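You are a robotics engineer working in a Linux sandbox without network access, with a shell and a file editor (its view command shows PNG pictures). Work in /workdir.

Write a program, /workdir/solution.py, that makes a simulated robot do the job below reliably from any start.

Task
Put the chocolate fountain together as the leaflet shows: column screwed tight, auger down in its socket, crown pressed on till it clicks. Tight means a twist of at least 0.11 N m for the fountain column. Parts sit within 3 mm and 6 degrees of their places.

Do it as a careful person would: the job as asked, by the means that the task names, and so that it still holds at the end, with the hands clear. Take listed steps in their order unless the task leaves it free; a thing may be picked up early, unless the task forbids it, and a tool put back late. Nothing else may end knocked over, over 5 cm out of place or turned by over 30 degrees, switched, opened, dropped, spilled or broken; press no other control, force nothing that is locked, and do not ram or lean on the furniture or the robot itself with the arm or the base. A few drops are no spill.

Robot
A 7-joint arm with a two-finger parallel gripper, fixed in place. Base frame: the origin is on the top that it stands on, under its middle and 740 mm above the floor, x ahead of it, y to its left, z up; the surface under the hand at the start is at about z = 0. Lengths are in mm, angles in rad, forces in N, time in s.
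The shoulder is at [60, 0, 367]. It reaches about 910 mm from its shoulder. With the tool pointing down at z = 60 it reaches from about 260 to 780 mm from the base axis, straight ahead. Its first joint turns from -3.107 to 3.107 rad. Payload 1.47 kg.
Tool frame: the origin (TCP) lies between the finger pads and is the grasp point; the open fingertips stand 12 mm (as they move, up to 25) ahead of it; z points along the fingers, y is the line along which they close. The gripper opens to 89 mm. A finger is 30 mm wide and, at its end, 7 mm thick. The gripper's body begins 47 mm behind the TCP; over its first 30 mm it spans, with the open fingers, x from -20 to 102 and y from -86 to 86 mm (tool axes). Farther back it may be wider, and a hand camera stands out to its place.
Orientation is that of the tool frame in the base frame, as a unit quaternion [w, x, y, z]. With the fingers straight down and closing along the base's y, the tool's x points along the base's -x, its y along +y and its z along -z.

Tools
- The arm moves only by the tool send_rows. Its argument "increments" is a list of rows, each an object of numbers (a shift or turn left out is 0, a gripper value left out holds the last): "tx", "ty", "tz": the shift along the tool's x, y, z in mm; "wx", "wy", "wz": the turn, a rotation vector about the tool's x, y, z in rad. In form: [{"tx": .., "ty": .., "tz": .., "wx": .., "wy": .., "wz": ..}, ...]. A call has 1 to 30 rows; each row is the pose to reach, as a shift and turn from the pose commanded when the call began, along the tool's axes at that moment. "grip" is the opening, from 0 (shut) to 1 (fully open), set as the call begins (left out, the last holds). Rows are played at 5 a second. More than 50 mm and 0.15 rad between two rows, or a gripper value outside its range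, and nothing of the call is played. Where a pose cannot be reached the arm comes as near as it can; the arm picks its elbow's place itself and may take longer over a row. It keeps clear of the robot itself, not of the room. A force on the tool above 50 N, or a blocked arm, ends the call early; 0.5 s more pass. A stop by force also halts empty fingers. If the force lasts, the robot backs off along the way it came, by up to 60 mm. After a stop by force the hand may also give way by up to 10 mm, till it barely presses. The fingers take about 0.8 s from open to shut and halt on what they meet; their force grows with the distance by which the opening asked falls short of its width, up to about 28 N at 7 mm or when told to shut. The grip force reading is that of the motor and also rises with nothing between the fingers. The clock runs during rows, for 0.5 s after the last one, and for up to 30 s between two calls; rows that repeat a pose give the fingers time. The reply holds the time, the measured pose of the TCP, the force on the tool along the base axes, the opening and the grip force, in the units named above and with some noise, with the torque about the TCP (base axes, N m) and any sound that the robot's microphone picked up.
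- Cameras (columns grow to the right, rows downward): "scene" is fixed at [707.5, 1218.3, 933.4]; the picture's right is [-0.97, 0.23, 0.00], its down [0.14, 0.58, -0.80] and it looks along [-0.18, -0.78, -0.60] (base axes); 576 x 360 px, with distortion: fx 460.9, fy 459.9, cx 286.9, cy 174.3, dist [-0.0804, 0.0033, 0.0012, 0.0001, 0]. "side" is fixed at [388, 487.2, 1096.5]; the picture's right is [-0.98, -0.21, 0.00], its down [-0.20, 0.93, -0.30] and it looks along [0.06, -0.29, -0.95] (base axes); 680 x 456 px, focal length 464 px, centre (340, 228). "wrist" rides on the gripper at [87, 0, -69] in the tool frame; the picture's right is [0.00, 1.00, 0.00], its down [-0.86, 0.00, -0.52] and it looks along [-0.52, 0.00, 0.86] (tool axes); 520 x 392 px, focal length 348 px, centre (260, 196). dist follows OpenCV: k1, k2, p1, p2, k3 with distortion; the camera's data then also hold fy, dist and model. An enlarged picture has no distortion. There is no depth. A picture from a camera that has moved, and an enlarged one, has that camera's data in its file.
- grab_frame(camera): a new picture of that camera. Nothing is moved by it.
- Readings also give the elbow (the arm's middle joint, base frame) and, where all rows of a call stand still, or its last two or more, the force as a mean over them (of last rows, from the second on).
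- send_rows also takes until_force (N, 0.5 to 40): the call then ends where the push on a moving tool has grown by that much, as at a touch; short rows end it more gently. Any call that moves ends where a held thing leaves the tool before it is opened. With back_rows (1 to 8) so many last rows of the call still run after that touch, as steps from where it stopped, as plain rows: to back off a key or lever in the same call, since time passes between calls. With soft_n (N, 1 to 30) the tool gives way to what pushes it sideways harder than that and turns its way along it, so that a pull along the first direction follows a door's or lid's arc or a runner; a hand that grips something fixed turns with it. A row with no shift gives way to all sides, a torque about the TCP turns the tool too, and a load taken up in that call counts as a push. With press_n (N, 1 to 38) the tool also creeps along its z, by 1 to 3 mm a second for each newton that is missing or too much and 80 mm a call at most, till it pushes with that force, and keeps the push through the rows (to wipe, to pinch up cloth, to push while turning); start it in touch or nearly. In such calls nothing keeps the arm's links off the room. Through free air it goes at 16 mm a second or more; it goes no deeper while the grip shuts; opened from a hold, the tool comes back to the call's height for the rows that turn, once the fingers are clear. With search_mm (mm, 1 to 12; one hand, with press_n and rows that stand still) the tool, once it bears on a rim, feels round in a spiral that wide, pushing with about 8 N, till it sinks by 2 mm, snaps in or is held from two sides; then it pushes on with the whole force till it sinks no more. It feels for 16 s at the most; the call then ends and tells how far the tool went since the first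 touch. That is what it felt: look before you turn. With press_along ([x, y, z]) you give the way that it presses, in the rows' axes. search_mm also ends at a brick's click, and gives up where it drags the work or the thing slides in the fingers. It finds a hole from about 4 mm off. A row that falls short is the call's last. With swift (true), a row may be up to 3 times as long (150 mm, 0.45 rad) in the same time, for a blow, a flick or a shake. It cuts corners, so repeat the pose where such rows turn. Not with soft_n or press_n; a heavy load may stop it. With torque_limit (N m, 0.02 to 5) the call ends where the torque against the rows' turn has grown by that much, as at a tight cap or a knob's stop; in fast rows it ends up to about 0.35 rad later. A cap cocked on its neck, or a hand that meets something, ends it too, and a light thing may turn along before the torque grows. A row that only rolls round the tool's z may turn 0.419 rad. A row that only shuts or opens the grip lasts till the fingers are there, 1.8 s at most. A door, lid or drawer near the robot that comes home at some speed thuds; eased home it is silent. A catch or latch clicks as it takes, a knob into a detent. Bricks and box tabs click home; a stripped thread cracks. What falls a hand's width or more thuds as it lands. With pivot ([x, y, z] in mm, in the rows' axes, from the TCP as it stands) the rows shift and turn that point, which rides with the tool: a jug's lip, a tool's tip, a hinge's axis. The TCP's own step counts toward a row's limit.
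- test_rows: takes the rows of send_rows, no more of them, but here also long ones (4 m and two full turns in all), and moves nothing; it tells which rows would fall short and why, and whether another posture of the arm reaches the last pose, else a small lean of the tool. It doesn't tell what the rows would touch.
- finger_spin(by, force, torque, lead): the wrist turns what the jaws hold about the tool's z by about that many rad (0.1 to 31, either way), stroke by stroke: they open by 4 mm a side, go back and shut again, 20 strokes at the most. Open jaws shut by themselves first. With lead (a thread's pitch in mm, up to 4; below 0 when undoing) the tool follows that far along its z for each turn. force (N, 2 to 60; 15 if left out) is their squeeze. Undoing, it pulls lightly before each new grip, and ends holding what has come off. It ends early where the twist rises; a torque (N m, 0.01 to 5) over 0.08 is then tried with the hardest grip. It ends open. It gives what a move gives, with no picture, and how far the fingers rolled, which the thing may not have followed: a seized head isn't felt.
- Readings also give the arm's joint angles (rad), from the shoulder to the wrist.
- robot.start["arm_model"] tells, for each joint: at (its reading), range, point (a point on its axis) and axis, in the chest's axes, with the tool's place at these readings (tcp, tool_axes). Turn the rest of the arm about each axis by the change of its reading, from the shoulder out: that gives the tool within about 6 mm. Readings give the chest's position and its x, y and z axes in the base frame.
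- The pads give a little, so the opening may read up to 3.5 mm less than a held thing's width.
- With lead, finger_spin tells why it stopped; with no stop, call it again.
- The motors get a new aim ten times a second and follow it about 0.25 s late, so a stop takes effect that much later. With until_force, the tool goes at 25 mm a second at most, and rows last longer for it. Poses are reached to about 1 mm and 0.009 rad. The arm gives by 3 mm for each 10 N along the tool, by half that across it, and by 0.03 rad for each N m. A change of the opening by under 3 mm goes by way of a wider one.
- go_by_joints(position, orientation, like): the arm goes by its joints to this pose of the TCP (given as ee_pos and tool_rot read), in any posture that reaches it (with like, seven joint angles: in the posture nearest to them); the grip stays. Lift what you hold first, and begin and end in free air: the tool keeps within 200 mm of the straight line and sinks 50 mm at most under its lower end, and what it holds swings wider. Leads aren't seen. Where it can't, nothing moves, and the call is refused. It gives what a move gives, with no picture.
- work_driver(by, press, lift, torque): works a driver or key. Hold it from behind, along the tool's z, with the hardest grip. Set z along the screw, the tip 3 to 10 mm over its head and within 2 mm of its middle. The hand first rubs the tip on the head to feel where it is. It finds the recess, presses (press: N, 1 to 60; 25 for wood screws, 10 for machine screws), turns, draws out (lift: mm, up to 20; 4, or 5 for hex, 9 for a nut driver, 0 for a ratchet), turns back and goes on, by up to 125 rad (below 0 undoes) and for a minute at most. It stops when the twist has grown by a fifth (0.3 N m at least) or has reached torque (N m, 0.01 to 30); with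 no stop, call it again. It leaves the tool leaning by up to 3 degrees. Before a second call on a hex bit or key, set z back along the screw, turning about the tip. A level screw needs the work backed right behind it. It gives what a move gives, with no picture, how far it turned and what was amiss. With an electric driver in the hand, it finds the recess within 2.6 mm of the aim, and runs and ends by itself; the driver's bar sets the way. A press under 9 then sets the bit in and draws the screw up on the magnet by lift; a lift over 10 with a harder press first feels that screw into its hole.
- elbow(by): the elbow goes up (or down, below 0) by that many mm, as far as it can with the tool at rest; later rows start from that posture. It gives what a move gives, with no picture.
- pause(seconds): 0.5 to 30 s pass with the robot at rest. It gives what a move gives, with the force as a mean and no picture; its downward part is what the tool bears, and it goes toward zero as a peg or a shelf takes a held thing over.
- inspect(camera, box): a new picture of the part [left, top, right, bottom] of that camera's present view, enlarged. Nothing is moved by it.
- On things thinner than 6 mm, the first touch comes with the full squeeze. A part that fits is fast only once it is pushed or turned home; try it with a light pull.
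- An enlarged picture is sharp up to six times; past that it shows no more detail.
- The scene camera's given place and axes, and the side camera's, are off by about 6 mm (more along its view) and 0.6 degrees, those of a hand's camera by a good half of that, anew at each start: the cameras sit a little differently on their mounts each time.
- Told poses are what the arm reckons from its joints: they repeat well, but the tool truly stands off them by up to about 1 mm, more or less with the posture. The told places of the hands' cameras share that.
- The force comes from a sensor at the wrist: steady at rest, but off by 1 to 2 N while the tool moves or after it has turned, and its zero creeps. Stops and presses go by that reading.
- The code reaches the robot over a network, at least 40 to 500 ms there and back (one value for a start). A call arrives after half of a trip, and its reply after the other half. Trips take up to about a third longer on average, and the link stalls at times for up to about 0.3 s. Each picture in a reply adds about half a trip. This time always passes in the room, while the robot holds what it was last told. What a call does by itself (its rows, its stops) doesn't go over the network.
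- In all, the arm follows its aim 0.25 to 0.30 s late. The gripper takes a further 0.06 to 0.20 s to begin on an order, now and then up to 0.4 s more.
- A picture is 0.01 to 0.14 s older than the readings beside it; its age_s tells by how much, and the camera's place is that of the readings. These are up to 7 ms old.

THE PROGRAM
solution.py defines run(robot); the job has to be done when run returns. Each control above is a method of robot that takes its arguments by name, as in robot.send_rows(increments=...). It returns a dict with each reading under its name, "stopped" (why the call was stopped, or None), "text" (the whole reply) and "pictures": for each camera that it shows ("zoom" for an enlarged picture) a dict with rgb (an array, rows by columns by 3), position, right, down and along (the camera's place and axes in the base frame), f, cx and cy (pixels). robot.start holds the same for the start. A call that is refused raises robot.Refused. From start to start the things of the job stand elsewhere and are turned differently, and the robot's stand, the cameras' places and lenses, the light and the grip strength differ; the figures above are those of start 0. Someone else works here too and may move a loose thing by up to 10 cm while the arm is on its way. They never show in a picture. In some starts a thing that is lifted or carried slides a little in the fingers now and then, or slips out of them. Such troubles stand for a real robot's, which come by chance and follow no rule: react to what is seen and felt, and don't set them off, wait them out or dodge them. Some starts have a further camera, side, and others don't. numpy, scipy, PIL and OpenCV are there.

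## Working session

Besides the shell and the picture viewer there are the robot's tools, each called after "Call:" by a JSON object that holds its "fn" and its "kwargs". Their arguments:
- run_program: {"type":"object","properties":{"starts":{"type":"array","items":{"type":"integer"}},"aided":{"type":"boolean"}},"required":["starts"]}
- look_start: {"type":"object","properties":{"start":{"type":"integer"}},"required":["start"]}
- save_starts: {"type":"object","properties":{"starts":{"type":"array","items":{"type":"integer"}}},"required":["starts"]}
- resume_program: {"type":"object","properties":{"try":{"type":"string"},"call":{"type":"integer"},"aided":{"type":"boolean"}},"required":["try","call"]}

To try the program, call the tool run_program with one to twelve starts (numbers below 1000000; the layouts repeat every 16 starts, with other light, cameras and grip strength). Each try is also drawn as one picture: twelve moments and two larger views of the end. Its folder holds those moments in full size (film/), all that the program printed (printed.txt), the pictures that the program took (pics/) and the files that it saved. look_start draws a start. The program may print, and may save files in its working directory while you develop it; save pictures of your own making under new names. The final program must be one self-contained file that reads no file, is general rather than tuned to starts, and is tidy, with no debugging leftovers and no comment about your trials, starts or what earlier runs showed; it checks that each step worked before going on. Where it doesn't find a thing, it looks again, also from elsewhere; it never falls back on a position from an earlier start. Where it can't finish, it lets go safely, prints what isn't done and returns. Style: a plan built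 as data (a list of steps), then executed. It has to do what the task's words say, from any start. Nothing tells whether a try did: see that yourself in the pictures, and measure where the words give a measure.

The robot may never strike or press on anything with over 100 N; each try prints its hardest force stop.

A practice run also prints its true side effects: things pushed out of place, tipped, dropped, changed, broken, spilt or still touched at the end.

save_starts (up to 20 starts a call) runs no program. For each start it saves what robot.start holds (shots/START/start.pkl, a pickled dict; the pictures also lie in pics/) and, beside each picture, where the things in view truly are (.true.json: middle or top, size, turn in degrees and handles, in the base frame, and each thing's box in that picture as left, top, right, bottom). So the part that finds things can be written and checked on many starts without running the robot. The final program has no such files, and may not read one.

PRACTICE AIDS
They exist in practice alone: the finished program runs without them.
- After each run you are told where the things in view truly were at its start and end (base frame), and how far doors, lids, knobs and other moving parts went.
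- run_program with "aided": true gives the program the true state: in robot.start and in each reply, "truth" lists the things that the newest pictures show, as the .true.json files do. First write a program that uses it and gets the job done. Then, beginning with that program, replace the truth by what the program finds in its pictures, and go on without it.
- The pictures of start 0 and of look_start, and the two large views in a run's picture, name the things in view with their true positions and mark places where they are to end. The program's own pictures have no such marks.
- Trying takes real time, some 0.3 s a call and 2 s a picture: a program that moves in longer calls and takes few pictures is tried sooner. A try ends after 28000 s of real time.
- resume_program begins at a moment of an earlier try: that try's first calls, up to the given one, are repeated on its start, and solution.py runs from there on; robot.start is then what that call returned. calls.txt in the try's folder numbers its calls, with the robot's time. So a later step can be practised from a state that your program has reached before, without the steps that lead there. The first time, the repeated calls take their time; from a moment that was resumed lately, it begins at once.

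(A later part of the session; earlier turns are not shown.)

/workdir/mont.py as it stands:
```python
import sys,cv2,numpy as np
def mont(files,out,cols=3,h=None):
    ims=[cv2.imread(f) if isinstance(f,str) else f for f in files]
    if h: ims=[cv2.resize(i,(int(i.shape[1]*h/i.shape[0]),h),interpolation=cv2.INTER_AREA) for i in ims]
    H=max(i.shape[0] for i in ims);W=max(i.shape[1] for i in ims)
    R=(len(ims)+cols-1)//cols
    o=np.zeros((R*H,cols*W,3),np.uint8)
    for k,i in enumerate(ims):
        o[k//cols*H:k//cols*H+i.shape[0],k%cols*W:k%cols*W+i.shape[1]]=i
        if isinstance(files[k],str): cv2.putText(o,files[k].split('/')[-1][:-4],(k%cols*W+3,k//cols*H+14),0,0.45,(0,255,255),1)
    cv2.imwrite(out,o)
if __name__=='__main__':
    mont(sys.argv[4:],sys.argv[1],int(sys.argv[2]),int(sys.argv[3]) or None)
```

Call:
{"fn": "run_program", "kwargs": {"starts": [162,166,168,169,170,171,172,173,174,175]}}

```text
start 162: the program ran to its end; ended at 978 s after 483 calls; force stops 0; side effects: none; picture: runs/032_start162/film.png
truly, at the start (base frame, mm): fountain base middle [516.0, -120.0, 58.0], turned -45.0 degrees; fountain auger middle [470.0, 67.0, 110.0], turned -45.0 degrees; large fountain tier middle [317.0, 136.0, 28.0], turned -148.0 degrees; medium fountain tier middle [842.0, -269.0, 25.0], turned 139.0 degrees; small fountain tier middle [670.0, -225.0, 24.0], turned 15.0 degrees; auger guide middle [834.0, -122.0, 16.0], turned 85.0 degrees; fountain column middle [468.0, -443.0, 23.0], turned -46.0 degrees; fountain crown middle [226.0, -3.0, 23.0], turned 110.0 degrees; red work board middle [534.0, -102.0, 20.0], turned -45.0 degrees; chocolate fountain leaflet middle [509.0, 297.0, 133.0], turned -45.0 degrees
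truly, at the end (base frame, mm): fountain base middle [516.0, -120.0, 58.0], turned -45.0 degrees; fountain auger middle [516.0, -120.0, 170.0], turned -46.0 degrees; large fountain tier middle [517.0, -120.0, 136.0], turned 136.0 degrees; medium fountain tier middle [517.0, -120.0, 170.0], turned -117.0 degrees; small fountain tier middle [517.0, -120.0, 203.0], turned 58.0 degrees; auger guide middle [517.0, -121.0, 268.0], turned 75.0 degrees; fountain column middle [516.0, -120.0, 159.0], turned -178.0 degrees; fountain crown middle [516.0, -120.0, 244.0], turned 46.0 degrees
Trying to set the column on the base: the column is no longer where it was seen.
Trying to set the column on the base: the column is no longer where it was seen.
The fountain is put together.

start 166: the program ran to its end; ended at 894 s after 508 calls; force stops 0; side effects: none; picture: runs/032_start166/film.png
truly, at the start (base frame, mm): fountain base middle [456.0, 163.0, 58.0], turned 135.0 degrees; fountain auger middle [692.0, 236.0, 110.0], turned -133.0 degrees; large fountain tier middle [666.0, 477.0, 26.0], turned -93.0 degrees; medium fountain tier middle [532.0, -86.0, 21.0], turned -82.0 degrees; small fountain tier middle [617.0, 50.0, 23.0], turned -20.0 degrees; auger guide middle [341.0, 28.0, 26.0], turned 150.0 degrees; fountain column middle [181.0, 207.0, 22.0], turned -132.0 degrees; fountain crown middle [511.0, 405.0, 15.0], turned 100.0 degrees; red work board middle [525.0, 167.0, 20.0], turned -133.0 degrees
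truly, at the end (base frame, mm): fountain base middle [455.0, 163.0, 58.0], turned 134.0 degrees; fountain auger middle [455.0, 163.0, 170.0], turned -107.0 degrees; large fountain tier middle [455.0, 162.0, 136.0], turned 56.0 degrees; medium fountain tier middle [456.0, 162.0, 170.0], turned -129.0 degrees; small fountain tier middle [456.0, 163.0, 203.0], turned -36.0 degrees; auger guide middle [456.0, 163.0, 268.0], turned -164.0 degrees; fountain column middle [455.0, 163.0, 159.0], turned -15.0 degrees; fountain crown middle [455.0, 163.0, 244.0], turned 54.0 degrees; red work board middle [525.0, 167.0, 20.0], turned -133.0 degrees
Trying to set the column on the base: the column has to be put down and gripped anew.
The fountain is put together.

start 168: the program ran to its end; ended at 1028 s after 665 calls; force stops 0; side effects: none; picture: runs/032_start168/film.png
truly, at the start (base frame, mm): fountain base middle [497.0, -203.0, 58.0], turned -86.0 degrees; fountain auger middle [665.0, -330.0, 110.0], turned 180.0 degrees; large fountain tier middle [860.0, -167.0, 25.0], turned -23.0 degrees; medium fountain tier middle [161.0, -328.0, 26.0], turned 151.0 degrees; small fountain tier middle [302.0, -90.0, 20.0], turned -99.0 degrees; auger guide middle [327.0, -237.0, 26.0], turned 39.0 degrees; fountain column middle [478.0, -378.0, 93.0], turned -120.0 degrees; fountain crown middle [651.0, -228.0, 25.0], turned 126.0 degrees; red work board middle [500.0, -255.0, 20.0], turned 180.0 degrees
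truly, at the end (base frame, mm): fountain base middle [497.0, -203.0, 58.0], turned -86.0 degrees; fountain auger middle [497.0, -203.0, 170.0], turned -77.0 degrees; large fountain tier middle [497.0, -204.0, 136.0], turned -142.0 degrees; medium fountain tier middle [498.0, -203.0, 170.0], turned -143.0 degrees; small fountain tier middle [497.0, -203.0, 203.0], turned -135.0 degrees; auger guide middle [497.0, -202.0, 268.0], turned 92.0 degrees; fountain column middle [497.0, -203.0, 159.0], turned -120.0 degrees; fountain crown middle [497.0, -203.0, 244.0], turned 142.0 degrees; red work board middle [500.0, -255.0, 20.0], turned 180.0 degrees
Trying to lower the auger into its socket: the auger slipped out of the fingers.
Trying to put on the medium tier: the medium tier slipped out of the fingers.
Trying to put on the medium tier: the medium tier slipped out of the fingers.
Trying to put on the medium tier: the medium tier slipped out of the fingers.
Trying to put on the small tier: the small tier is no longer where it was seen.
Trying to put on the small tier: the small tier slipped out of the fingers.
The fountain is put together.

start 169: the program ran to its end; ended at 757 s after 478 calls; force stops 0; side effects: none; picture: runs/032_start169/film.png
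truly, at the start (base frame, mm): fountain base middle [450.0, -180.0, 58.0], turned -180.0 degrees; fountain auger middle [615.0, -280.0, 110.0], turned 180.0 degrees; large fountain tier middle [732.0, -270.0, 28.0], turned 161.0 degrees; medium fountain tier middle [68.0, -262.0, 22.0], turned 25.0 degrees; small fountain tier middle [281.0, -66.0, 24.0], turned -126.0 degrees; auger guide middle [279.0, -237.0, 26.0], turned -60.0 degrees; fountain column middle [289.0, -326.0, 93.0], turned 98.0 degrees; fountain crown middle [599.0, -26.0, 15.0], turned 34.0 degrees; red work board middle [450.0, -205.0, 20.0], turned -180.0 degrees
truly, at the end (base frame, mm): fountain base middle [450.0, -180.0, 58.0], turned 180.0 degrees; fountain auger middle [450.0, -179.0, 170.0], turned 178.0 degrees; large fountain tier middle [451.0, -179.0, 136.0], turned 55.0 degrees; medium fountain tier middle [450.0, -180.0, 170.0], turned 69.0 degrees; small fountain tier middle [450.0, -180.0, 203.0], turned -173.0 degrees; auger guide middle [451.0, -179.0, 268.0], turned 1.0 degrees; fountain column middle [450.0, -180.0, 159.0], turned 143.0 degrees; fountain crown middle [450.0, -180.0, 244.0], turned -16.0 degrees
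The fountain is put together.

start 170: the program ran to its end; ended at 873 s after 506 calls; force stops 0; side effects: none; picture: runs/032_start170/film.png
truly, at the start (base frame, mm): fountain base middle [552.0, 156.0, 58.0], turned -135.0 degrees; fountain auger middle [739.0, 202.0, 110.0], turned -135.0 degrees; large fountain tier middle [738.0, 407.0, 28.0], turned 168.0 degrees; medium fountain tier middle [684.0, 8.0, 22.0], turned 89.0 degrees; small fountain tier middle [400.0, 67.0, 24.0], turned -135.0 degrees; auger guide middle [479.0, -97.0, 26.0], turned -148.0 degrees; fountain column middle [322.0, -146.0, 83.0], turned 117.0 degrees; fountain crown middle [416.0, 236.0, 15.0], turned 58.0 degrees; red work board middle [569.0, 138.0, 20.0], turned -135.0 degrees
truly, at the end (base frame, mm): fountain base middle [551.0, 156.0, 58.0], turned -135.0 degrees; fountain auger middle [552.0, 156.0, 170.0], turned 166.0 degrees; large fountain tier middle [552.0, 155.0, 136.0], turned 53.0 degrees; medium fountain tier middle [552.0, 156.0, 170.0], turned -105.0 degrees; small fountain tier middle [552.0, 156.0, 203.0], turned -106.0 degrees; auger guide middle [552.0, 156.0, 268.0], turned -134.0 degrees; fountain column middle [551.0, 156.0, 159.0], turned 131.0 degrees; fountain crown middle [551.0, 156.0, 244.0], turned -2.0 degrees; red work board middle [569.0, 138.0, 20.0], turned -135.0 degrees
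Trying to put on the medium tier: the medium tier slipped out of the fingers.
Trying to put on the small tier: the small tier slipped out of the fingers.
The fountain is put together.

start 171: the program ran to its end; ended at 867 s after 467 calls; force stops 0; side effects: none; picture: runs/032_start171/film.png
truly, at the start (base frame, mm): fountain base middle [438.0, -283.0, 58.0], turned 179.0 degrees; fountain auger middle [601.0, -386.0, 110.0], turned 179.0 degrees; large fountain tier middle [724.0, -329.0, 28.0], turned 99.0 degrees; medium fountain tier middle [117.0, -451.0, 22.0], turned -180.0 degrees; small fountain tier middle [276.0, -130.0, 19.0], turned 81.0 degrees; auger guide middle [154.0, -227.0, 26.0], turned 179.0 degrees; fountain column middle [259.0, -320.0, 93.0], turned 85.0 degrees; fountain crown middle [670.0, -191.0, 25.0], turned 152.0 degrees; red work board middle [438.0, -307.0, 20.0], turned 179.0 degrees
truly, at the end (base frame, mm): fountain base middle [438.0, -282.0, 58.0], turned 179.0 degrees; fountain auger middle [438.0, -282.0, 170.0], turned 180.0 degrees; large fountain tier middle [438.0, -283.0, 136.0], turned 24.0 degrees; medium fountain tier middle [439.0, -282.0, 170.0], turned 150.0 degrees; small fountain tier middle [438.0, -282.0, 203.0], turned 66.0 degrees; auger guide middle [438.0, -282.0, 268.0], turned -180.0 degrees; fountain column middle [438.0, -282.0, 159.0], turned 129.0 degrees; fountain crown middle [438.0, -282.0, 244.0], turned 107.0 degrees
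The fountain is put together.

start 172: the program ran to its end; ended at 1755 s after 934 calls; force stops 0; side effects: none; picture: runs/032_start172/film.png
truly, at the start (base frame, mm): fountain base middle [361.0, -186.0, 55.0], turned -174.0 degrees; fountain auger middle [565.0, -380.0, 110.0], turned 180.0 degrees; large fountain tier middle [717.0, -287.0, 28.0], turned -159.0 degrees; medium fountain tier middle [75.0, -379.0, 26.0], turned -144.0 degrees; small fountain tier middle [192.0, -240.0, 24.0], turned 167.0 degrees; auger guide middle [174.0, -83.0, 16.0], turned 50.0 degrees; fountain column middle [508.0, -231.0, 93.0], turned -1.0 degrees; fountain crown middle [477.0, -422.0, 25.0], turned 147.0 degrees; red work board middle [400.0, -305.0, 20.0], turned 180.0 degrees
truly, at the end (base frame, mm): fountain base middle [362.0, -176.0, 54.0], turned -179.0 degrees; fountain auger middle [363.0, -165.0, 166.0], turned 175.0 degrees; large fountain tier middle [362.0, -169.0, 132.0], turned 75.0 degrees; medium fountain tier middle [363.0, -165.0, 165.0], turned -99.0 degrees; small fountain tier middle [363.0, -162.0, 199.0], turned -149.0 degrees; auger guide middle [363.0, -155.0, 263.0], turned -59.0 degrees; fountain column middle [362.0, -167.0, 155.0], turned -5.0 degrees; fountain crown middle [362.0, -158.0, 240.0], turned -53.0 degrees; red work board middle [400.0, -305.0, 20.0], turned 180.0 degrees
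Trying to set the crown on the column: the crown slipped out of the fingers.
Trying to put on the auger guide: the guide stays 18 mm above its seat.
Trying to put on the auger guide: the guide stays 4 mm above its seat.
Trying to put on the auger guide: the guide stays 3 mm above its seat.
Trying to put on the auger guide: the guide stays 3 mm above its seat.
Trying to put on the auger guide: the guide stays 3 mm above its seat.
Trying to put on the auger guide: the guide is -0.2 mm above and 2.3 mm beside its seat, 30 degrees askew.
The fountain is put together.

start 173: the program ran to its end; ended at 814 s after 492 calls; force stops 0; side effects: none; picture: runs/032_start173/film.png
truly, at the start (base frame, mm): fountain base middle [443.0, -82.0, 54.0], turned 6.0 degrees; fountain auger middle [652.0, -287.0, 110.0], turned -180.0 degrees; large fountain tier middle [777.0, -79.0, 28.0], turned 116.0 degrees; medium fountain tier middle [223.0, -344.0, 26.0], turned -74.0 degrees; small fountain tier middle [271.0, -143.0, 24.0], turned 80.0 degrees; auger guide middle [272.0, 30.0, 16.0], turned 137.0 degrees; fountain column middle [337.0, -255.0, 93.0], turned 82.0 degrees; fountain crown middle [431.0, -322.0, 25.0], turned 4.0 degrees; red work board middle [487.0, -213.0, 20.0], turned -180.0 degrees
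truly, at the end (base frame, mm): fountain base middle [444.0, -82.0, 54.0], turned 6.0 degrees; fountain auger middle [443.0, -69.0, 165.0], turned -174.0 degrees; large fountain tier middle [443.0, -73.0, 131.0], turned 6.0 degrees; medium fountain tier middle [444.0, -70.0, 165.0], turned -99.0 degrees; small fountain tier middle [443.0, -66.0, 199.0], turned 86.0 degrees; auger guide middle [443.0, -58.0, 263.0], turned 6.0 degrees; fountain column middle [444.0, -70.0, 154.0], turned 150.0 degrees; fountain crown middle [443.0, -61.0, 239.0], turned 6.0 degrees; red work board middle [487.0, -213.0, 20.0], turned -180.0 degrees
Trying to put on the auger guide: the guide slipped out of the fingers.
The fountain is put together.

start 174: the program ran to its end; ended at 927 s after 544 calls; force stops 0; side effects: none; picture: runs/032_start174/film.png
truly, at the start (base frame, mm): fountain base middle [500.0, -230.0, 58.0], turned 180.0 degrees; fountain auger middle [665.0, -330.0, 110.0], turned 180.0 degrees; large fountain tier middle [801.0, -233.0, 28.0], turned 79.0 degrees; medium fountain tier middle [194.0, -310.0, 26.0], turned 166.0 degrees; small fountain tier middle [330.0, -185.0, 24.0], turned 180.0 degrees; auger guide middle [215.0, -180.0, 26.0], turned 180.0 degrees; fountain column middle [342.0, -274.0, 93.0], turned 123.0 degrees; fountain crown middle [649.0, -98.0, 20.0], turned 173.0 degrees; red work board middle [500.0, -255.0, 20.0], turned 180.0 degrees
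truly, at the end (base frame, mm): fountain base middle [500.0, -230.0, 58.0], turned 180.0 degrees; fountain auger middle [500.0, -230.0, 170.0], turned 179.0 degrees; large fountain tier middle [500.0, -231.0, 136.0], turned -15.0 degrees; medium fountain tier middle [500.0, -231.0, 170.0], turned -165.0 degrees; small fountain tier middle [500.0, -231.0, 203.0], turned 150.0 degrees; auger guide middle [499.0, -231.0, 268.0], turned -118.0 degrees; fountain column middle [500.0, -230.0, 159.0], turned 158.0 degrees; fountain crown middle [500.0, -230.0, 244.0], turned 158.0 degrees; red work board middle [500.0, -255.0, 20.0], turned 180.0 degrees
Trying to set the column on the base: the column slipped out of the fingers.
Trying to put on the small tier: the small tier slipped out of the fingers.
The fountain is put together.

start 175: the program ran to its end; ended at 789 s after 477 calls; force stops 0; side effects: none; picture: runs/032_start175/film.png
truly, at the start (base frame, mm): fountain base middle [500.0, -280.0, 58.0], turned 180.0 degrees; fountain auger middle [665.0, -380.0, 110.0], turned 180.0 degrees; large fountain tier middle [788.0, -361.0, 28.0], turned -101.0 degrees; medium fountain tier middle [197.0, -436.0, 26.0], turned 51.0 degrees; small fountain tier middle [307.0, -243.0, 24.0], turned -7.0 degrees; auger guide middle [441.0, -493.0, 16.0], turned 110.0 degrees; fountain column middle [330.0, -340.0, 93.0], turned -13.0 degrees; fountain crown middle [508.0, -131.0, 15.0], turned 45.0 degrees
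truly, at the end (base frame, mm): fountain base middle [500.0, -280.0, 58.0], turned 179.0 degrees; fountain auger middle [500.0, -280.0, 170.0], turned 119.0 degrees; large fountain tier middle [500.0, -280.0, 136.0], turned 167.0 degrees; medium fountain tier middle [500.0, -280.0, 170.0], turned -171.0 degrees; small fountain tier middle [500.0, -280.0, 203.0], turned -33.0 degrees; auger guide middle [501.0, -281.0, 268.0], turned 117.0 degrees; fountain column middle [500.0, -280.0, 159.0], turned 16.0 degrees; fountain crown middle [500.0, -280.0, 244.0], turned -47.0 degrees
The fountain is put together.
```

```bash
cd /workdir && sed -n '/== put on the auger guide/,$p' runs/032_start172/log.txt | cut -c1-190 | sed 's/send_rows stopped in row//; s/None \[\] //' | head -110
```

```text
 791.0 == put on the auger guide call 442
 796.3  plate#105 [ 361.6 -185.5    6.7] ax[0.2 4.9] t4.9 yaw-179
 800.7  spot#106 guide 0.76 [174.4 -81.9  15. ] ax[-0.2  0.1] t0.2 yaw50 d [0.4 1.3 0.6]
 807.4  spot#107 guide 0.70 [174.5 -82.4  15.3] ax[ 0.1 -0.1] t0.1 yaw50 d [ 0.  -0.4  0.3]
 816.2  spot#108 guide 0.61 [175.6 -81.8  15.2] ax[-1.7 -0.7] t1.8 yaw109 d [ 1.1  0.6 -0.2]
 824.5  picked guide None lean 40 gap 23.2
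 825.9  hand#109 True 0.51 d [ 6.1  1.8 -6.6] [-1.5 14.3  1.5] y1.9 gap 23.2
 844.7  fount#110 True 0.45 d [-0.7  0.8  0.1]
 846.5  hand#111 True 0.55 d [ 0.2 -0.6  0.2] [ 0.2  0.  -0.4] y1.3 gap 23.2
 855.0  fount#112 True 0.39 d [-0.1 -0.4  0. ]
 856.7  hand#113 True 0.53 d [ 0.  -0.2  0. ] [ 0.   0.  -0.1] y1.1 gap 23.2
 865.6   call 488  3: TOUCH [368.5, -162.9, 307.0] F [-0.1, -0.1, 1.0] M [0.02, 0.0, -0.02] gap 23.2 
 865.6  lower ('guide', 0) False 19.2
 868.1  fount#114 True 0.41 d [-0.   0.4  0.1]
 869.9  hand#115 True 0.54 d [ 0.  -0.2 -0. ] [-0.1  0.   0. ] y1.0 gap 23.2
 878.2   call 499  3: TOUCH [368.4, -163.0, 307.1] F [0.1, 0.2, 1.2] M [-0.03, 0.0, 0.03] gap 23.2 
 895.7   call 500 send_rows None [370.8, -163.1, 306.6] F [-3.4, -0.2, 5.0] M [0.0, 0.18, -0.03] gap 23.2 
 896.9  lower ('guide', 3) False 19.0
 899.4  fount#116 True 0.43 d [0.1 0.3 0. ]
 901.2  hand#117 True 0.54 d [-0.   0.7 -0. ] [-0.1  0.   0. ] y1.6 gap 23.2
 910.1   call 512  3: TOUCH [368.8, -162.2, 306.9] F [0.1, 0.1, 1.0] M [0.0, 0.02, 0.01] gap 23.2 
 927.6   call 513 send_rows None [371.7, -161.8, 306.8] F [-2.2, 0.2, 4.9] M [0.01, 0.08, -0.04] gap 23.2 
 929.0  lower ('guide', 3) False 19.0
 931.6  fount#118 True 0.43 d [ 0.5  0.1 -0. ]
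 933.3  hand#119 True 0.51 d [-0.   0.1 -0. ] [-0.1  0.  -0. ] y1.7 gap 23.2
 941.3   call 525  3: TOUCH [369.5, -162.1, 306.9] F [-0.2, -0.1, 1.2] M [0.01, -0.02, -0.03] gap 23.2 
 958.7   call 526 send_rows None [371.4, -160.8, 306.7] F [-1.4, 0.3, 4.2] M [-0.01, 0.12, 0.0] gap 23.2 
 959.9  lower ('guide', 3) False 19.1
 962.4  fount#120 True 0.43 d [-0.1  0.3  0. ]
 964.1  hand#121 True 0.53 d [-0.  -0.2 -0. ] [-0.  0. -0.] y1.4 gap 23.2
 973.1   call 538  3: TOUCH [369.5, -161.9, 306.8] F [0.0, 0.3, 0.9] M [-0.01, 0.01, 0.02] gap 23.2 
 990.5   call 539 send_rows None [364.7, -160.1, 306.4] F [0.4, -1.3, 6.0] M [-0.06, -0.01, 0.0] gap 23.2 
 992.1  lower ('guide', 5) False 18.3
 995.3  hand#122 True 0.56 d [ 0.  -0.8  0. ] [ 0.1 -0.  -0. ] y0.7 gap 23.2
1006.7  fount#123 True 0.47 d [-0.2  0.6  0. ]
1008.5  hand#124 True 0.54 d [ 0.  -1.1  0. ] [ 0.1 -0.   0. ] y-0.5 gap 23.2
1016.4  fount#125 True 0.46 d [-0.  -0.3  0. ]
1018.1  hand#126 True 0.55 d [ 0.  -0.4  0. ] [ 0.  -0.   0.1] y-0.9 gap 23.2
1026.4   call 565  3: TOUCH [367.8, -163.8, 306.7] F [-0.1, 0.1, 1.0] M [0.02, 0.02, -0.01] gap 23.2 
1026.4  lower ('guide', 0) False 18.6
1028.9  fount#127 True 0.45 d [0.  0.1 0. ]
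1030.8  hand#128 True 0.51 d [ 0.  -0.1  0. ] [ 0.1  0.  -0.1] y-1.0 gap 23.2
1037.1   call 574  3: TOUCH [367.9, -164.7, 306.9] F [-0.1, 0.2, 1.1] M [-0.01, -0.02, 0.0] gap 23.2 
1054.5   call 575 send_rows None [371.3, -164.2, 306.9] F [-1.6, 0.4, 6.3] M [0.02, 0.12, 0.0] gap 23.2 
1056.0  lower ('guide', 3) False 18.8
1058.6  fount#129 True 0.45 d [ 0.3  0.2 -0. ]
1060.5  hand#130 True 0.52 d [ 0.  -0.1  0. ] [ 0.1  0.  -0.1] y-1.1 gap 23.2
1068.6   call 587  3: TOUCH [368.4, -163.9, 307.0] F [0.1, 0.1, 0.7] M [0.0, 0.03, 0.01] gap 23.2 
1086.0   call 588 send_rows None [370.7, -164.3, 307.0] F [-0.2, 0.5, 4.3] M [0.0, 0.02, 0.01] gap 23.2 
1087.2  lower ('guide', 3) False 18.7
1089.8  fount#131 True 0.45 d [-0.1  0.2  0. ]
1091.6  hand#132 True 0.52 d [ 0.  0. -0.] [-0.   0.   0.1] y-1.0 gap 23.2
1099.5   call 600  3: TOUCH [367.7, -163.0, 307.0] F [-0.1, 0.3, 0.8] M [-0.02, 0.01, 0.02] gap 23.2 
1117.0   call 601 send_rows None [370.3, -162.9, 306.9] F [-1.8, 0.7, 5.1] M [0.0, 0.08, -0.02] gap 23.2 
1118.3  lower ('guide', 3) False 18.7
1120.8  fount#133 True 0.4 d [ 0.5  0.2 -0.1]
1122.6  hand#134 True 0.51 d [ 0. -0.  0.] [0.1 0.  0. ] y-1.0 gap 23.2
1130.6   call 613  3: TOUCH [368.8, -163.8, 307.0] F [0.0, 0.2, 0.7] M [0.0, 0.02, 0.01] gap 23.2 
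1144.3   call 614  3: it sank and bears again, or is held from two sides [373.5, -168.5, 292.2] F [0.1, 0.2, 0.4] M [-0.02, 0.02, 0.02] gap 23.2 
1146.1   call 615  4: TOUCH [373.0, -167.3, 292.4] F [2.3, 0.7, 0.0] M [0.01, -0.1, -0.04] gap 23.2 
1146.1  lower ('guide', 5) False 3.9
1149.8  hand#135 True 0.54 d [0.4 0.1 0.3] [ 0.1  0.  -0.3] y-0.9 gap 23.2
1161.6  fount#136 True 0.49 d [-0.3  0.7  0. ]
1163.5  hand#137 True 0.53 d [ 0.   0.1 -0. ] [-0.2  0.   0. ] y-0.9 gap 23.2
1171.0  fount#138 True 0.44 d [ 0.  -0.2 -0. ]
1172.8  hand#139 True 0.5 d [ 0. -0.  0.] [ 0.   0.  -0.2] y-0.9 gap 23.2
1181.6   call 640  3: TOUCH [369.0, -162.4, 306.8] F [-0.2, -0.3, 0.5] M [0.02, 0.03, -0.01] gap 23.2 
1181.6  lower ('guide', 0) False 18.3
1184.1  fount#140 True 0.45 d [-0.2  0.   0. ]
1185.8  hand#141 True 0.51 d [ 0.   0.1 -0. ] [-0.1  0.   0. ] y-0.8 gap 23.2
1194.1   call 651  3: TOUCH [368.4, -163.2, 306.7] F [-0.1, 0.0, 1.0] M [-0.01, -0.02, -0.01] gap 23.2 
1211.5   call 652 send_rows None [371.2, -163.0, 306.6] F [-1.0, 0.6, 6.6] M [0.0, 0.04, 0.0] gap 23.2 
1212.9  lower ('guide', 3) False 18.4
1215.4  fount#142 True 0.44 d [ 0.2  0.3 -0. ]
1217.3  hand#143 True 0.51 d [ 0. -0. -0.] [-0.   0.  -0.1] y-0.8 gap 23.2
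1226.0   call 664  4: TOUCH [368.1, -162.5, 306.9] F [0.0, -0.1, 1.2] M [-0.01, -0.03, -0.02] gap 23.2 
1243.4   call 665 send_rows None [371.1, -161.5, 306.6] F [-0.3, -0.3, 3.7] M [-0.01, 0.04, 0.0] gap 23.2 
1244.6  lower ('guide', 3) False 18.1
1247.1  fount#144 True 0.42 d [ 0.1  0.3 -0. ]
1249.0  hand#145 True 0.5 d [ 0. -0. -0.] [-0.1  0.  -0. ] y-0.9 gap 23.2
1258.7   call 677  4: TOUCH [368.9, -161.6, 306.7] F [0.1, 0.1, 0.9] M [0.0, 0.02, 0.01] gap 23.2 
1276.1   call 678 send_rows None [371.3, -161.5, 306.5] F [-1.1, 0.5, 6.3] M [0.02, 0.15, 0.01] gap 23.2 
1277.5  lower ('guide', 3) False 18.1
1280.7  fount#146 True 0.41 d [ 0.3  0.3 -0. ]
1282.5  hand#147 True 0.54 d [ 0. -0. -0.] [-0.1  0.  -0. ] y-0.9 gap 23.2
1290.7   call 690  3: TOUCH [369.7, -161.2, 306.9] F [-0.1, 0.1, 0.8] M [0.01, 0.02, -0.01] gap 23.2 
1303.6   call 691  3: it sank and bears again, or is held from two sides [373.4, -165.8, 291.9] F [0.1, 0.3, 0.9] M [-0.02, -0.03, 0.01] gap 23.2 
1305.2   call 692  4: TOUCH [373.1, -164.8, 292.1] F [1.3, -0.8, 0.0] M [-0.02, -0.05, -0.01] gap 23.2 
1305.2  lower ('guide', 5) False 3.2
1308.8  hand#148 True 0.54 d [-0.  -0.1 -0. ] [-0.1  0.   0.1] y-1.0 gap 23.2
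1320.3  fount#149 True 0.45 d [-0.3  0.4  0. ]
1322.1  hand#150 True 0.54 d [0.  0.1 0. ] [ 0.1  0.  -0.2] y-0.8 gap 23.2
1329.8  fount#151 True 0.44 d [ 0.1  0.  -0. ]
1331.6  hand#152 True 0.52 d [ 0.  0. -0.] [-0.1  0.   0.1] y-0.8 gap 23.2
1340.2   call 717  4: TOUCH [369.0, -161.2, 307.0] F [-0.3, 0.1, 0.8] M [-0.01, -0.04, -0.01] gap 23.2 
1340.2  lower ('guide', 0) False 18.3
1342.7  fount#153 True 0.43 d [-0.  0. -0.]
1344.5  hand#154 True 0.54 d [-0. -0. -0.] [-0.   0.   0.1] y-0.8 gap 23.2
1352.7   call 728  3: TOUCH [369.0, -161.6, 306.9] F [0.1, -0.1, 0.7] M [0.02, 0.02, -0.01] gap 23.2 
1370.1   call 729 send_rows None [371.7, -161.5, 306.7] F [-0.4, 0.2, 3.2] M [0.0, 0.01, 0.0] gap 23.2 
1371.6  lower ('guide', 3) False 18.1
1374.0  fount#155 True 0.42 d [-0.   0.2 -0. ]
1375.8  hand#156 True 0.53 d [0. 0. 0.] [ 0.1  0.  -0.1] y-0.8 gap 23.2
1384.4   call 741  4: TOUCH [369.2, -160.5, 306.9] F [0.1, 0.3, 1.2] M [-0.03, 0.0, 0.03] gap 23.2 
1401.8   call 742 send_rows None [372.0, -159.9, 306.5] F [-0.3, -1.0, 5.7] M [0.01, 0.08, -0.02] gap 23.2 
1403.2  lower ('guide', 3) False 18.2
1405.8  fount#157 True 0.42 d [ 0.2  0.3 -0. ]
1407.5  hand#158 True 0.53 d [-0.  -0.1 -0. ] [-0.1  0.   0.1] y-0.9 gap 23.2
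1415.8   call 754  4: TOUCH [368.9, -161.4, 306.8] F [-0.3, -0.1, 0.6] M [0.03, -0.01, -0.03] gap 23.2 
1433.2   call 755 send_rows None [371.6, -160.4, 306.5] F [-1.7, 0.0, 3.6] M [0.0, 0.04, -0.01] gap 23.2 
```

```bash
cd /workdir && sed -n '/== set the column/,/== put on the large/p' runs/032_start172/log.txt | cut -c1-220 | sed 's/send_rows stopped in row//; s/None \[\] //' | head -60
```

```text
  73.5 == set the column on the base call 43
 103.2  spot#14 column 0.72 [ 508.6 -230.7   92.2] ax[0.  0.1] t0.1 yaw-0 d [ 0.4  1.1 -0.9]
 109.8  spot#15 column 0.76 [ 508.3 -231.1   92.6] ax[-0. -0.] t0.0 yaw-0 d [-0.4 -0.4  0.5]
 119.0  spot#16 column 0.77 [ 508.2 -231.3   92.5] ax[0.1 0.1] t0.1 yaw0 d [-0.  -0.2 -0.1]
 124.4  picked column None lean -0 gap 30.8
 125.7  hand#17 True 0.77 d [-0.1  0.5  0. ] [-0. -0. -0.] y-0.6 gap 30.8
 133.2  fount#18 True 0.85 d [0.2 0.4 0. ]
 134.9  hand#19 True 0.8 d [-0.  0.  0.] [-0. -0. -0.] y-0.6 gap 30.8
 142.3  fount#20 True 0.85 d [-0.3 -0.3  0. ]
 144.1  hand#21 True 0.8 d [-0.  0. -0.] [-0. -0. -0.] y-0.6 gap 30.8
 152.9   call 79  7: TOUCH [361.3, -169.6, 234.2] F [0.8, -0.2, -2.7] M [-0.02, -0.03, 0.02] gap 30.8 
 152.9  lower ('column', 0) True 6.3
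 174.5  measure#25 column True [0.74, 0.8, 0.68, 0.71] 0.66 [0.  0.1 6.3] ax[0. 0.] t0.1 yaw-0 base [ 361.1 -189.8    7.1] ax[-0.  5.] t5.0 yaw-180
 174.5 == screw the column tight call 92
 178.6  spot#26 column 0.75 [ 361.1 -176.4  161.3] ax[-0.1  4.9] t4.9 yaw-180 d [ 0.  -0.2 -0. ]
 238.3   call 101 finger_spin the twist at the wrist rose to the torque asked for [362.2, -167.3, 228.8] F [1.5, -0.7, 0.8] M [0.13, 0.21, -0.02] gap 48.8 12.619
 259.2  measure#30 column True [0.75, 0.78, 0.69, 0.72] 0.69 [-0.  -0.   0.3] ax[0. 0.] t0.0 yaw0 base [ 361.7 -186.1    6.8] ax[0.1 5. ] t5.0 yaw-180
 259.2 == lower the auger into its socket call 114
 263.7  plate#31 [ 361.7 -186.1    6.8] ax[0.1 5. ] t5.0 yaw-179
 267.8  spot#32 auger 0.55 [ 565.9 -380.7  110.3] ax[-0.2  0.2] t0.3 yaw-179 d [ 0.7 -0.4  0.3]
 271.8  flight#33 0.57 [ 566.3 -381.1   10.3] ax[-0.2  0.2] t0.3 yaw-180
 275.9  spot#34 auger 0.62 [ 564.4 -381.   110.4] ax[0.  0.3] t0.3 yaw180 d [-1.5 -0.2  0.2]
 284.2  spot#35 auger 0.57 [ 564.4 -381.1  110.4] ax[-0.   0.4] t0.4 yaw-179 d [ 0.  -0.1 -0. ]
 293.0  picked auger None lean 0 gap 12.0
 294.4  hand#36 True 0.54 d [0.  0.2 0. ] [-0.2 -0.  -0.2] y1.1 gap 12.0
 306.0  fount#37 True 0.74 d [ 0.4 -0.3  0. ]
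 307.8  hand#38 True 0.61 d [ 0.1 -0.5  0. ] [ 0.1  0.  -0.5] y0.6 gap 12.0
 316.0  fount#39 True 0.71 d [ 0.4 -0.1  0. ]
 317.8  hand#40 True 0.6 d [ 0.1 -0.2  0. ] [ 0.1  0.  -0.4] y0.4 gap 12.0
 349.1   call 163  26: TOUCH [363.4, -163.5, 264.8] F [-0.1, -0.1, 0.1] M [-0.06, 0.0, 0.0] gap 12.0 
 349.1  lower ('auger', 0) True 0.3
 370.1  measure#44 auger True [0.71, 0.74, 0.55, 0.55] 0.48 [-0.8 -0.2  0. ] ax[ 0.7 -0.8] t1.1 yaw-104 base [ 361.8 -185.7    6.9] ax[0.1 5. ] t5.0 yaw-179
 370.1 == put on the large tier call 176
```

```bash
cd /workdir/dev && cat sn.py lib.py; python3 sn.py 032_start172 107 108 109 111 113 135; sed -n '/== put on the auger guide/,$p' ../runs/032_start172/log.txt | cut -c1-190 | sed 's/send_rows stopped in row//; s/None \[\] //' | tail -32
```

```text
from lib import *
S=snaps(sys.argv[1]);ims=[]
for a in sys.argv[2:]:
    n=int(a.rstrip('r'));x=S[n];y=S[min(n+1,len(S)-1)];v=view_of(x);r=room_of(x)
    items=r.others()+([(SHAPES[x['held']],x['tcp']@(y if y['held'] else x)['in_hand'])] if x['held'] else [])
    ims.append(draw(v,[] if 'r' in a else items,a))
sheet(ims,min(3,len(ims)))
import sys,glob,pickle,json,time,os
os.environ['OPENBLAS_NUM_THREADS']='1'
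sys.path[:0]=['/workdir','/workdir/dev']
for _f in sorted(glob.glob('/workdir/src/[0-8]*.py')): exec(compile(open(_f).read(),_f,'exec'))
from mont import mont
np.set_printoptions(suppress=True,linewidth=170,precision=2)
NAMES={'fountain base':'base','fountain column':'column','fountain auger':'auger','large fountain tier':'large tier','medium fountain tier':'medium tier','small fountain tier':'small tier','fountain crown':'crown','auger guide':'guide','red work board':'board','chocolate fountain leaflet':'leaflet'}
def truth(s):
    th={}
    for f in glob.glob(f'/workdir/shots/{s%16}/pics/*.true.json'):
        for t in json.load(open(f))['things']: th[NAMES[t['name']]]=t
    return th
def true_board(s):
    T=truth(s)
    if 'board' in T: t=T['board'];return pose(np.r_[t['centre'][:2],0],np.radians(t['yaw'])*Z)
    t=T['auger'];return pose(np.r_[t['centre'][:2],0],np.radians(t['yaw'])*Z)@pose([165,-75,0])
def draw(view,items,txt='',step=None):
    im=(255*(view.rgb[...,::-1]/255.)**0.75).astype(np.uint8).copy()
    im[view.free==0,0]=np.minimum(im[view.free==0,0].astype(int)+50,255)
    for sh,T in items:
        px=view.outline(sh,T,step or 5*view.pixel_size(sh.middle(T)))[1]
        for p in px: cv2.circle(im,tuple(int(x) for x in np.clip(np.round(p*16),-1e5,1e5)),14,(0,255,0),-1,cv2.LINE_AA,4)
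    cv2.putText(im,txt,(3,18),0,0.6,(0,255,255),2)
    return im
def load(f,key='views'):
    d=pickle.load(open('/workdir/runs/'+f,'rb'));vs=[]
    for x in (d[key] if isinstance(d,dict) else d):
        v=View.__new__(View);v.tint=0;v.__dict__.update(x);vs.append(v)
    return d,vs
def snaps(run):
    d=pickle.load(open(f'/workdir/runs/{run}/snaps.pkl','rb'))
    fs=[f for f in sorted(glob.glob(f'/workdir/runs/{run}/pics/*.png')) if ('wrist' in f or 'zoom' in f) and '/000_' not in f]
    for x,f in zip(d,fs): x['file']=f
    assert len(fs)==len(d),(len(fs),len(d))
    return [None]+d
def view_of(x):
    v=View(cv2.imread(x['file'])[...,::-1].copy(),x['camera'],x['f'],x['centre'])
    v.free=np.unpackbits(x['free'])[:v.free.size].reshape(v.free.shape);return v
def room_of(x):
    r=Room(x['board']);r.leaflet=x['leaflet'];r.parts=dict(x['parts']);r.built=list(x['built']);r.shapes['base']=assembled(r.built);r.unknown_below=0;return r
def sheet(ims,cols,out='a'):
    ims=[cv2.copyMakeBorder(i[:392,:576],0,392-min(392,i.shape[0]),0,576-min(576,i.shape[1]),0) for i in ims]
    ims+=[ims[0]*0]*(-len(ims)%cols)
    cv2.imwrite(f'/workdir/v/{out}.png',np.vstack([np.hstack(ims[i:i+cols]) for i in range(0,len(ims),cols)]))
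1562.4   call 819 send_rows None [370.8, -158.3, 306.3] F [-1.4, 0.5, 6.5] M [0.02, 0.1, -0.03] gap 23.2 
1563.6  lower ('guide', 3) False 18.1
1566.1  fount#170 True 0.4 d [ 0.1  0.3 -0. ]
1567.9  hand#171 True 0.51 d [-0. -0. -0.] [-0. -0.  0.] y-0.8 gap 23.2
1575.9   call 831  3: TOUCH [368.3, -158.7, 306.7] F [0.0, -0.2, 0.8] M [0.02, 0.01, -0.03] gap 23.2 
1593.3   call 832 send_rows None [371.3, -158.6, 306.3] F [-0.4, 0.4, 4.5] M [-0.01, 0.03, 0.02] gap 23.2 
1594.5  lower ('guide', 3) False 17.9
1597.0  fount#172 True 0.39 d [ 0.2  0.3 -0. ]
1599.0  hand#173 True 0.52 d [-0.  0. -0.] [ 0.  -0.   0.1] y-0.8 gap 23.2
1607.2   call 844  4: TOUCH [369.2, -158.1, 306.5] F [0.0, -0.5, 0.8] M [0.02, 0.0, -0.03] gap 23.2 
1619.8   call 845  3: it sank and bears again, or is held from two sides [373.5, -163.2, 291.4] F [-0.1, 0.5, 1.1] M [-0.04, 0.0, 0.02] gap 23.2 
1621.6   call 846  5: TOUCH [372.7, -162.2, 291.7] F [1.6, -0.8, 0.1] M [-0.01, -0.06, -0.02] gap 23.2 
1621.6  lower ('guide', 5) False 3.0
1625.4  hand#174 True 0.55 d [-0.  -0.1  0. ] [ 0.1 -0.   0.1] y-0.9 gap 23.2
1638.4  fount#175 True 0.41 d [-0.2  0.5 -0. ]
1640.2  hand#176 True 0.55 d [-0.1  0.7  3.4] [-17.5  -1.1 -13.8] y-0.2 gap 23.2
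1649.0  fount#177 True 0.43 d [-0.  -0.2 -0. ]
1650.8  hand#178 True 0.56 d [ 0. -0.  0.] [ 0.   0.  -0.1] y-0.2 gap 23.2
1661.3   call 871  14: TOUCH [368.3, -162.4, 292.3] F [-0.2, 0.3, 0.9] M [-0.05, -0.03, 0.01] gap 23.2 
1661.3  lower ('guide', 0) True 1.6
1680.3  measure#182 guide True [0.47, 0.56, 0.68, 0.67] 0.68 [ 1.7 -1.5 -0.2] ax[ 0.1 -0.1] t0.2 yaw30 base [ 362.5 -180.2    6.8] ax[0.1 5.4] t5.5 yaw-179
1694.8  measure#186 guide True [0.52, 0.55, 0.69, 0.67] 0.68 [ 1.6 -1.2 -0.3] ax[ 0.  -0.1] t0.1 yaw30 base [ 362.5 -180.     6.7] ax[0.  5.5] t5.5 yaw-179
1702.2  spot#187 guide 0.74 [ 361.  -155.1  263.2] ax[-0.   5.7] t5.7 yaw-149 d [-0.  -0.8  0.5]
1712.6  spot#188 guide 0.73 [ 361.3 -155.1  263.1] ax[-0.2  5.6] t5.6 yaw-149 d [ 0.3  0.  -0.1]
1718.3  picked guide None lean 0 gap 24.8
1719.6  hand#189 True 0.57 d [-0.  -0.5 -0. ] [-0.   0.  -0.1] y-0.1 gap 24.8
1721.7  fount#190 True 0.56 d [-0.1 -0.5  0. ]
1723.5  hand#191 True 0.56 d [ 0.   0.  -0.2] [0.1 0.  0.1] y-0.1 gap 24.8
1730.2   call 919  3: TOUCH [363.2, -153.4, 286.4] F [-0.2, 0.2, 0.6] M [0.03, -0.01, 0.0] gap 24.8 
1730.2  lower ('guide', 0) True 0.5
1750.4  measure#195 guide True [0.54, 0.57, 0.63, 0.71] 0.67 [-0.7 -0.7 -0.4] ax[-0.   0.1] t0.1 yaw-0 base [ 362.4 -180.6    6.8] ax[0.  5.5] t5.5 yaw-179
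1750.4 == take the hand away call 932
```

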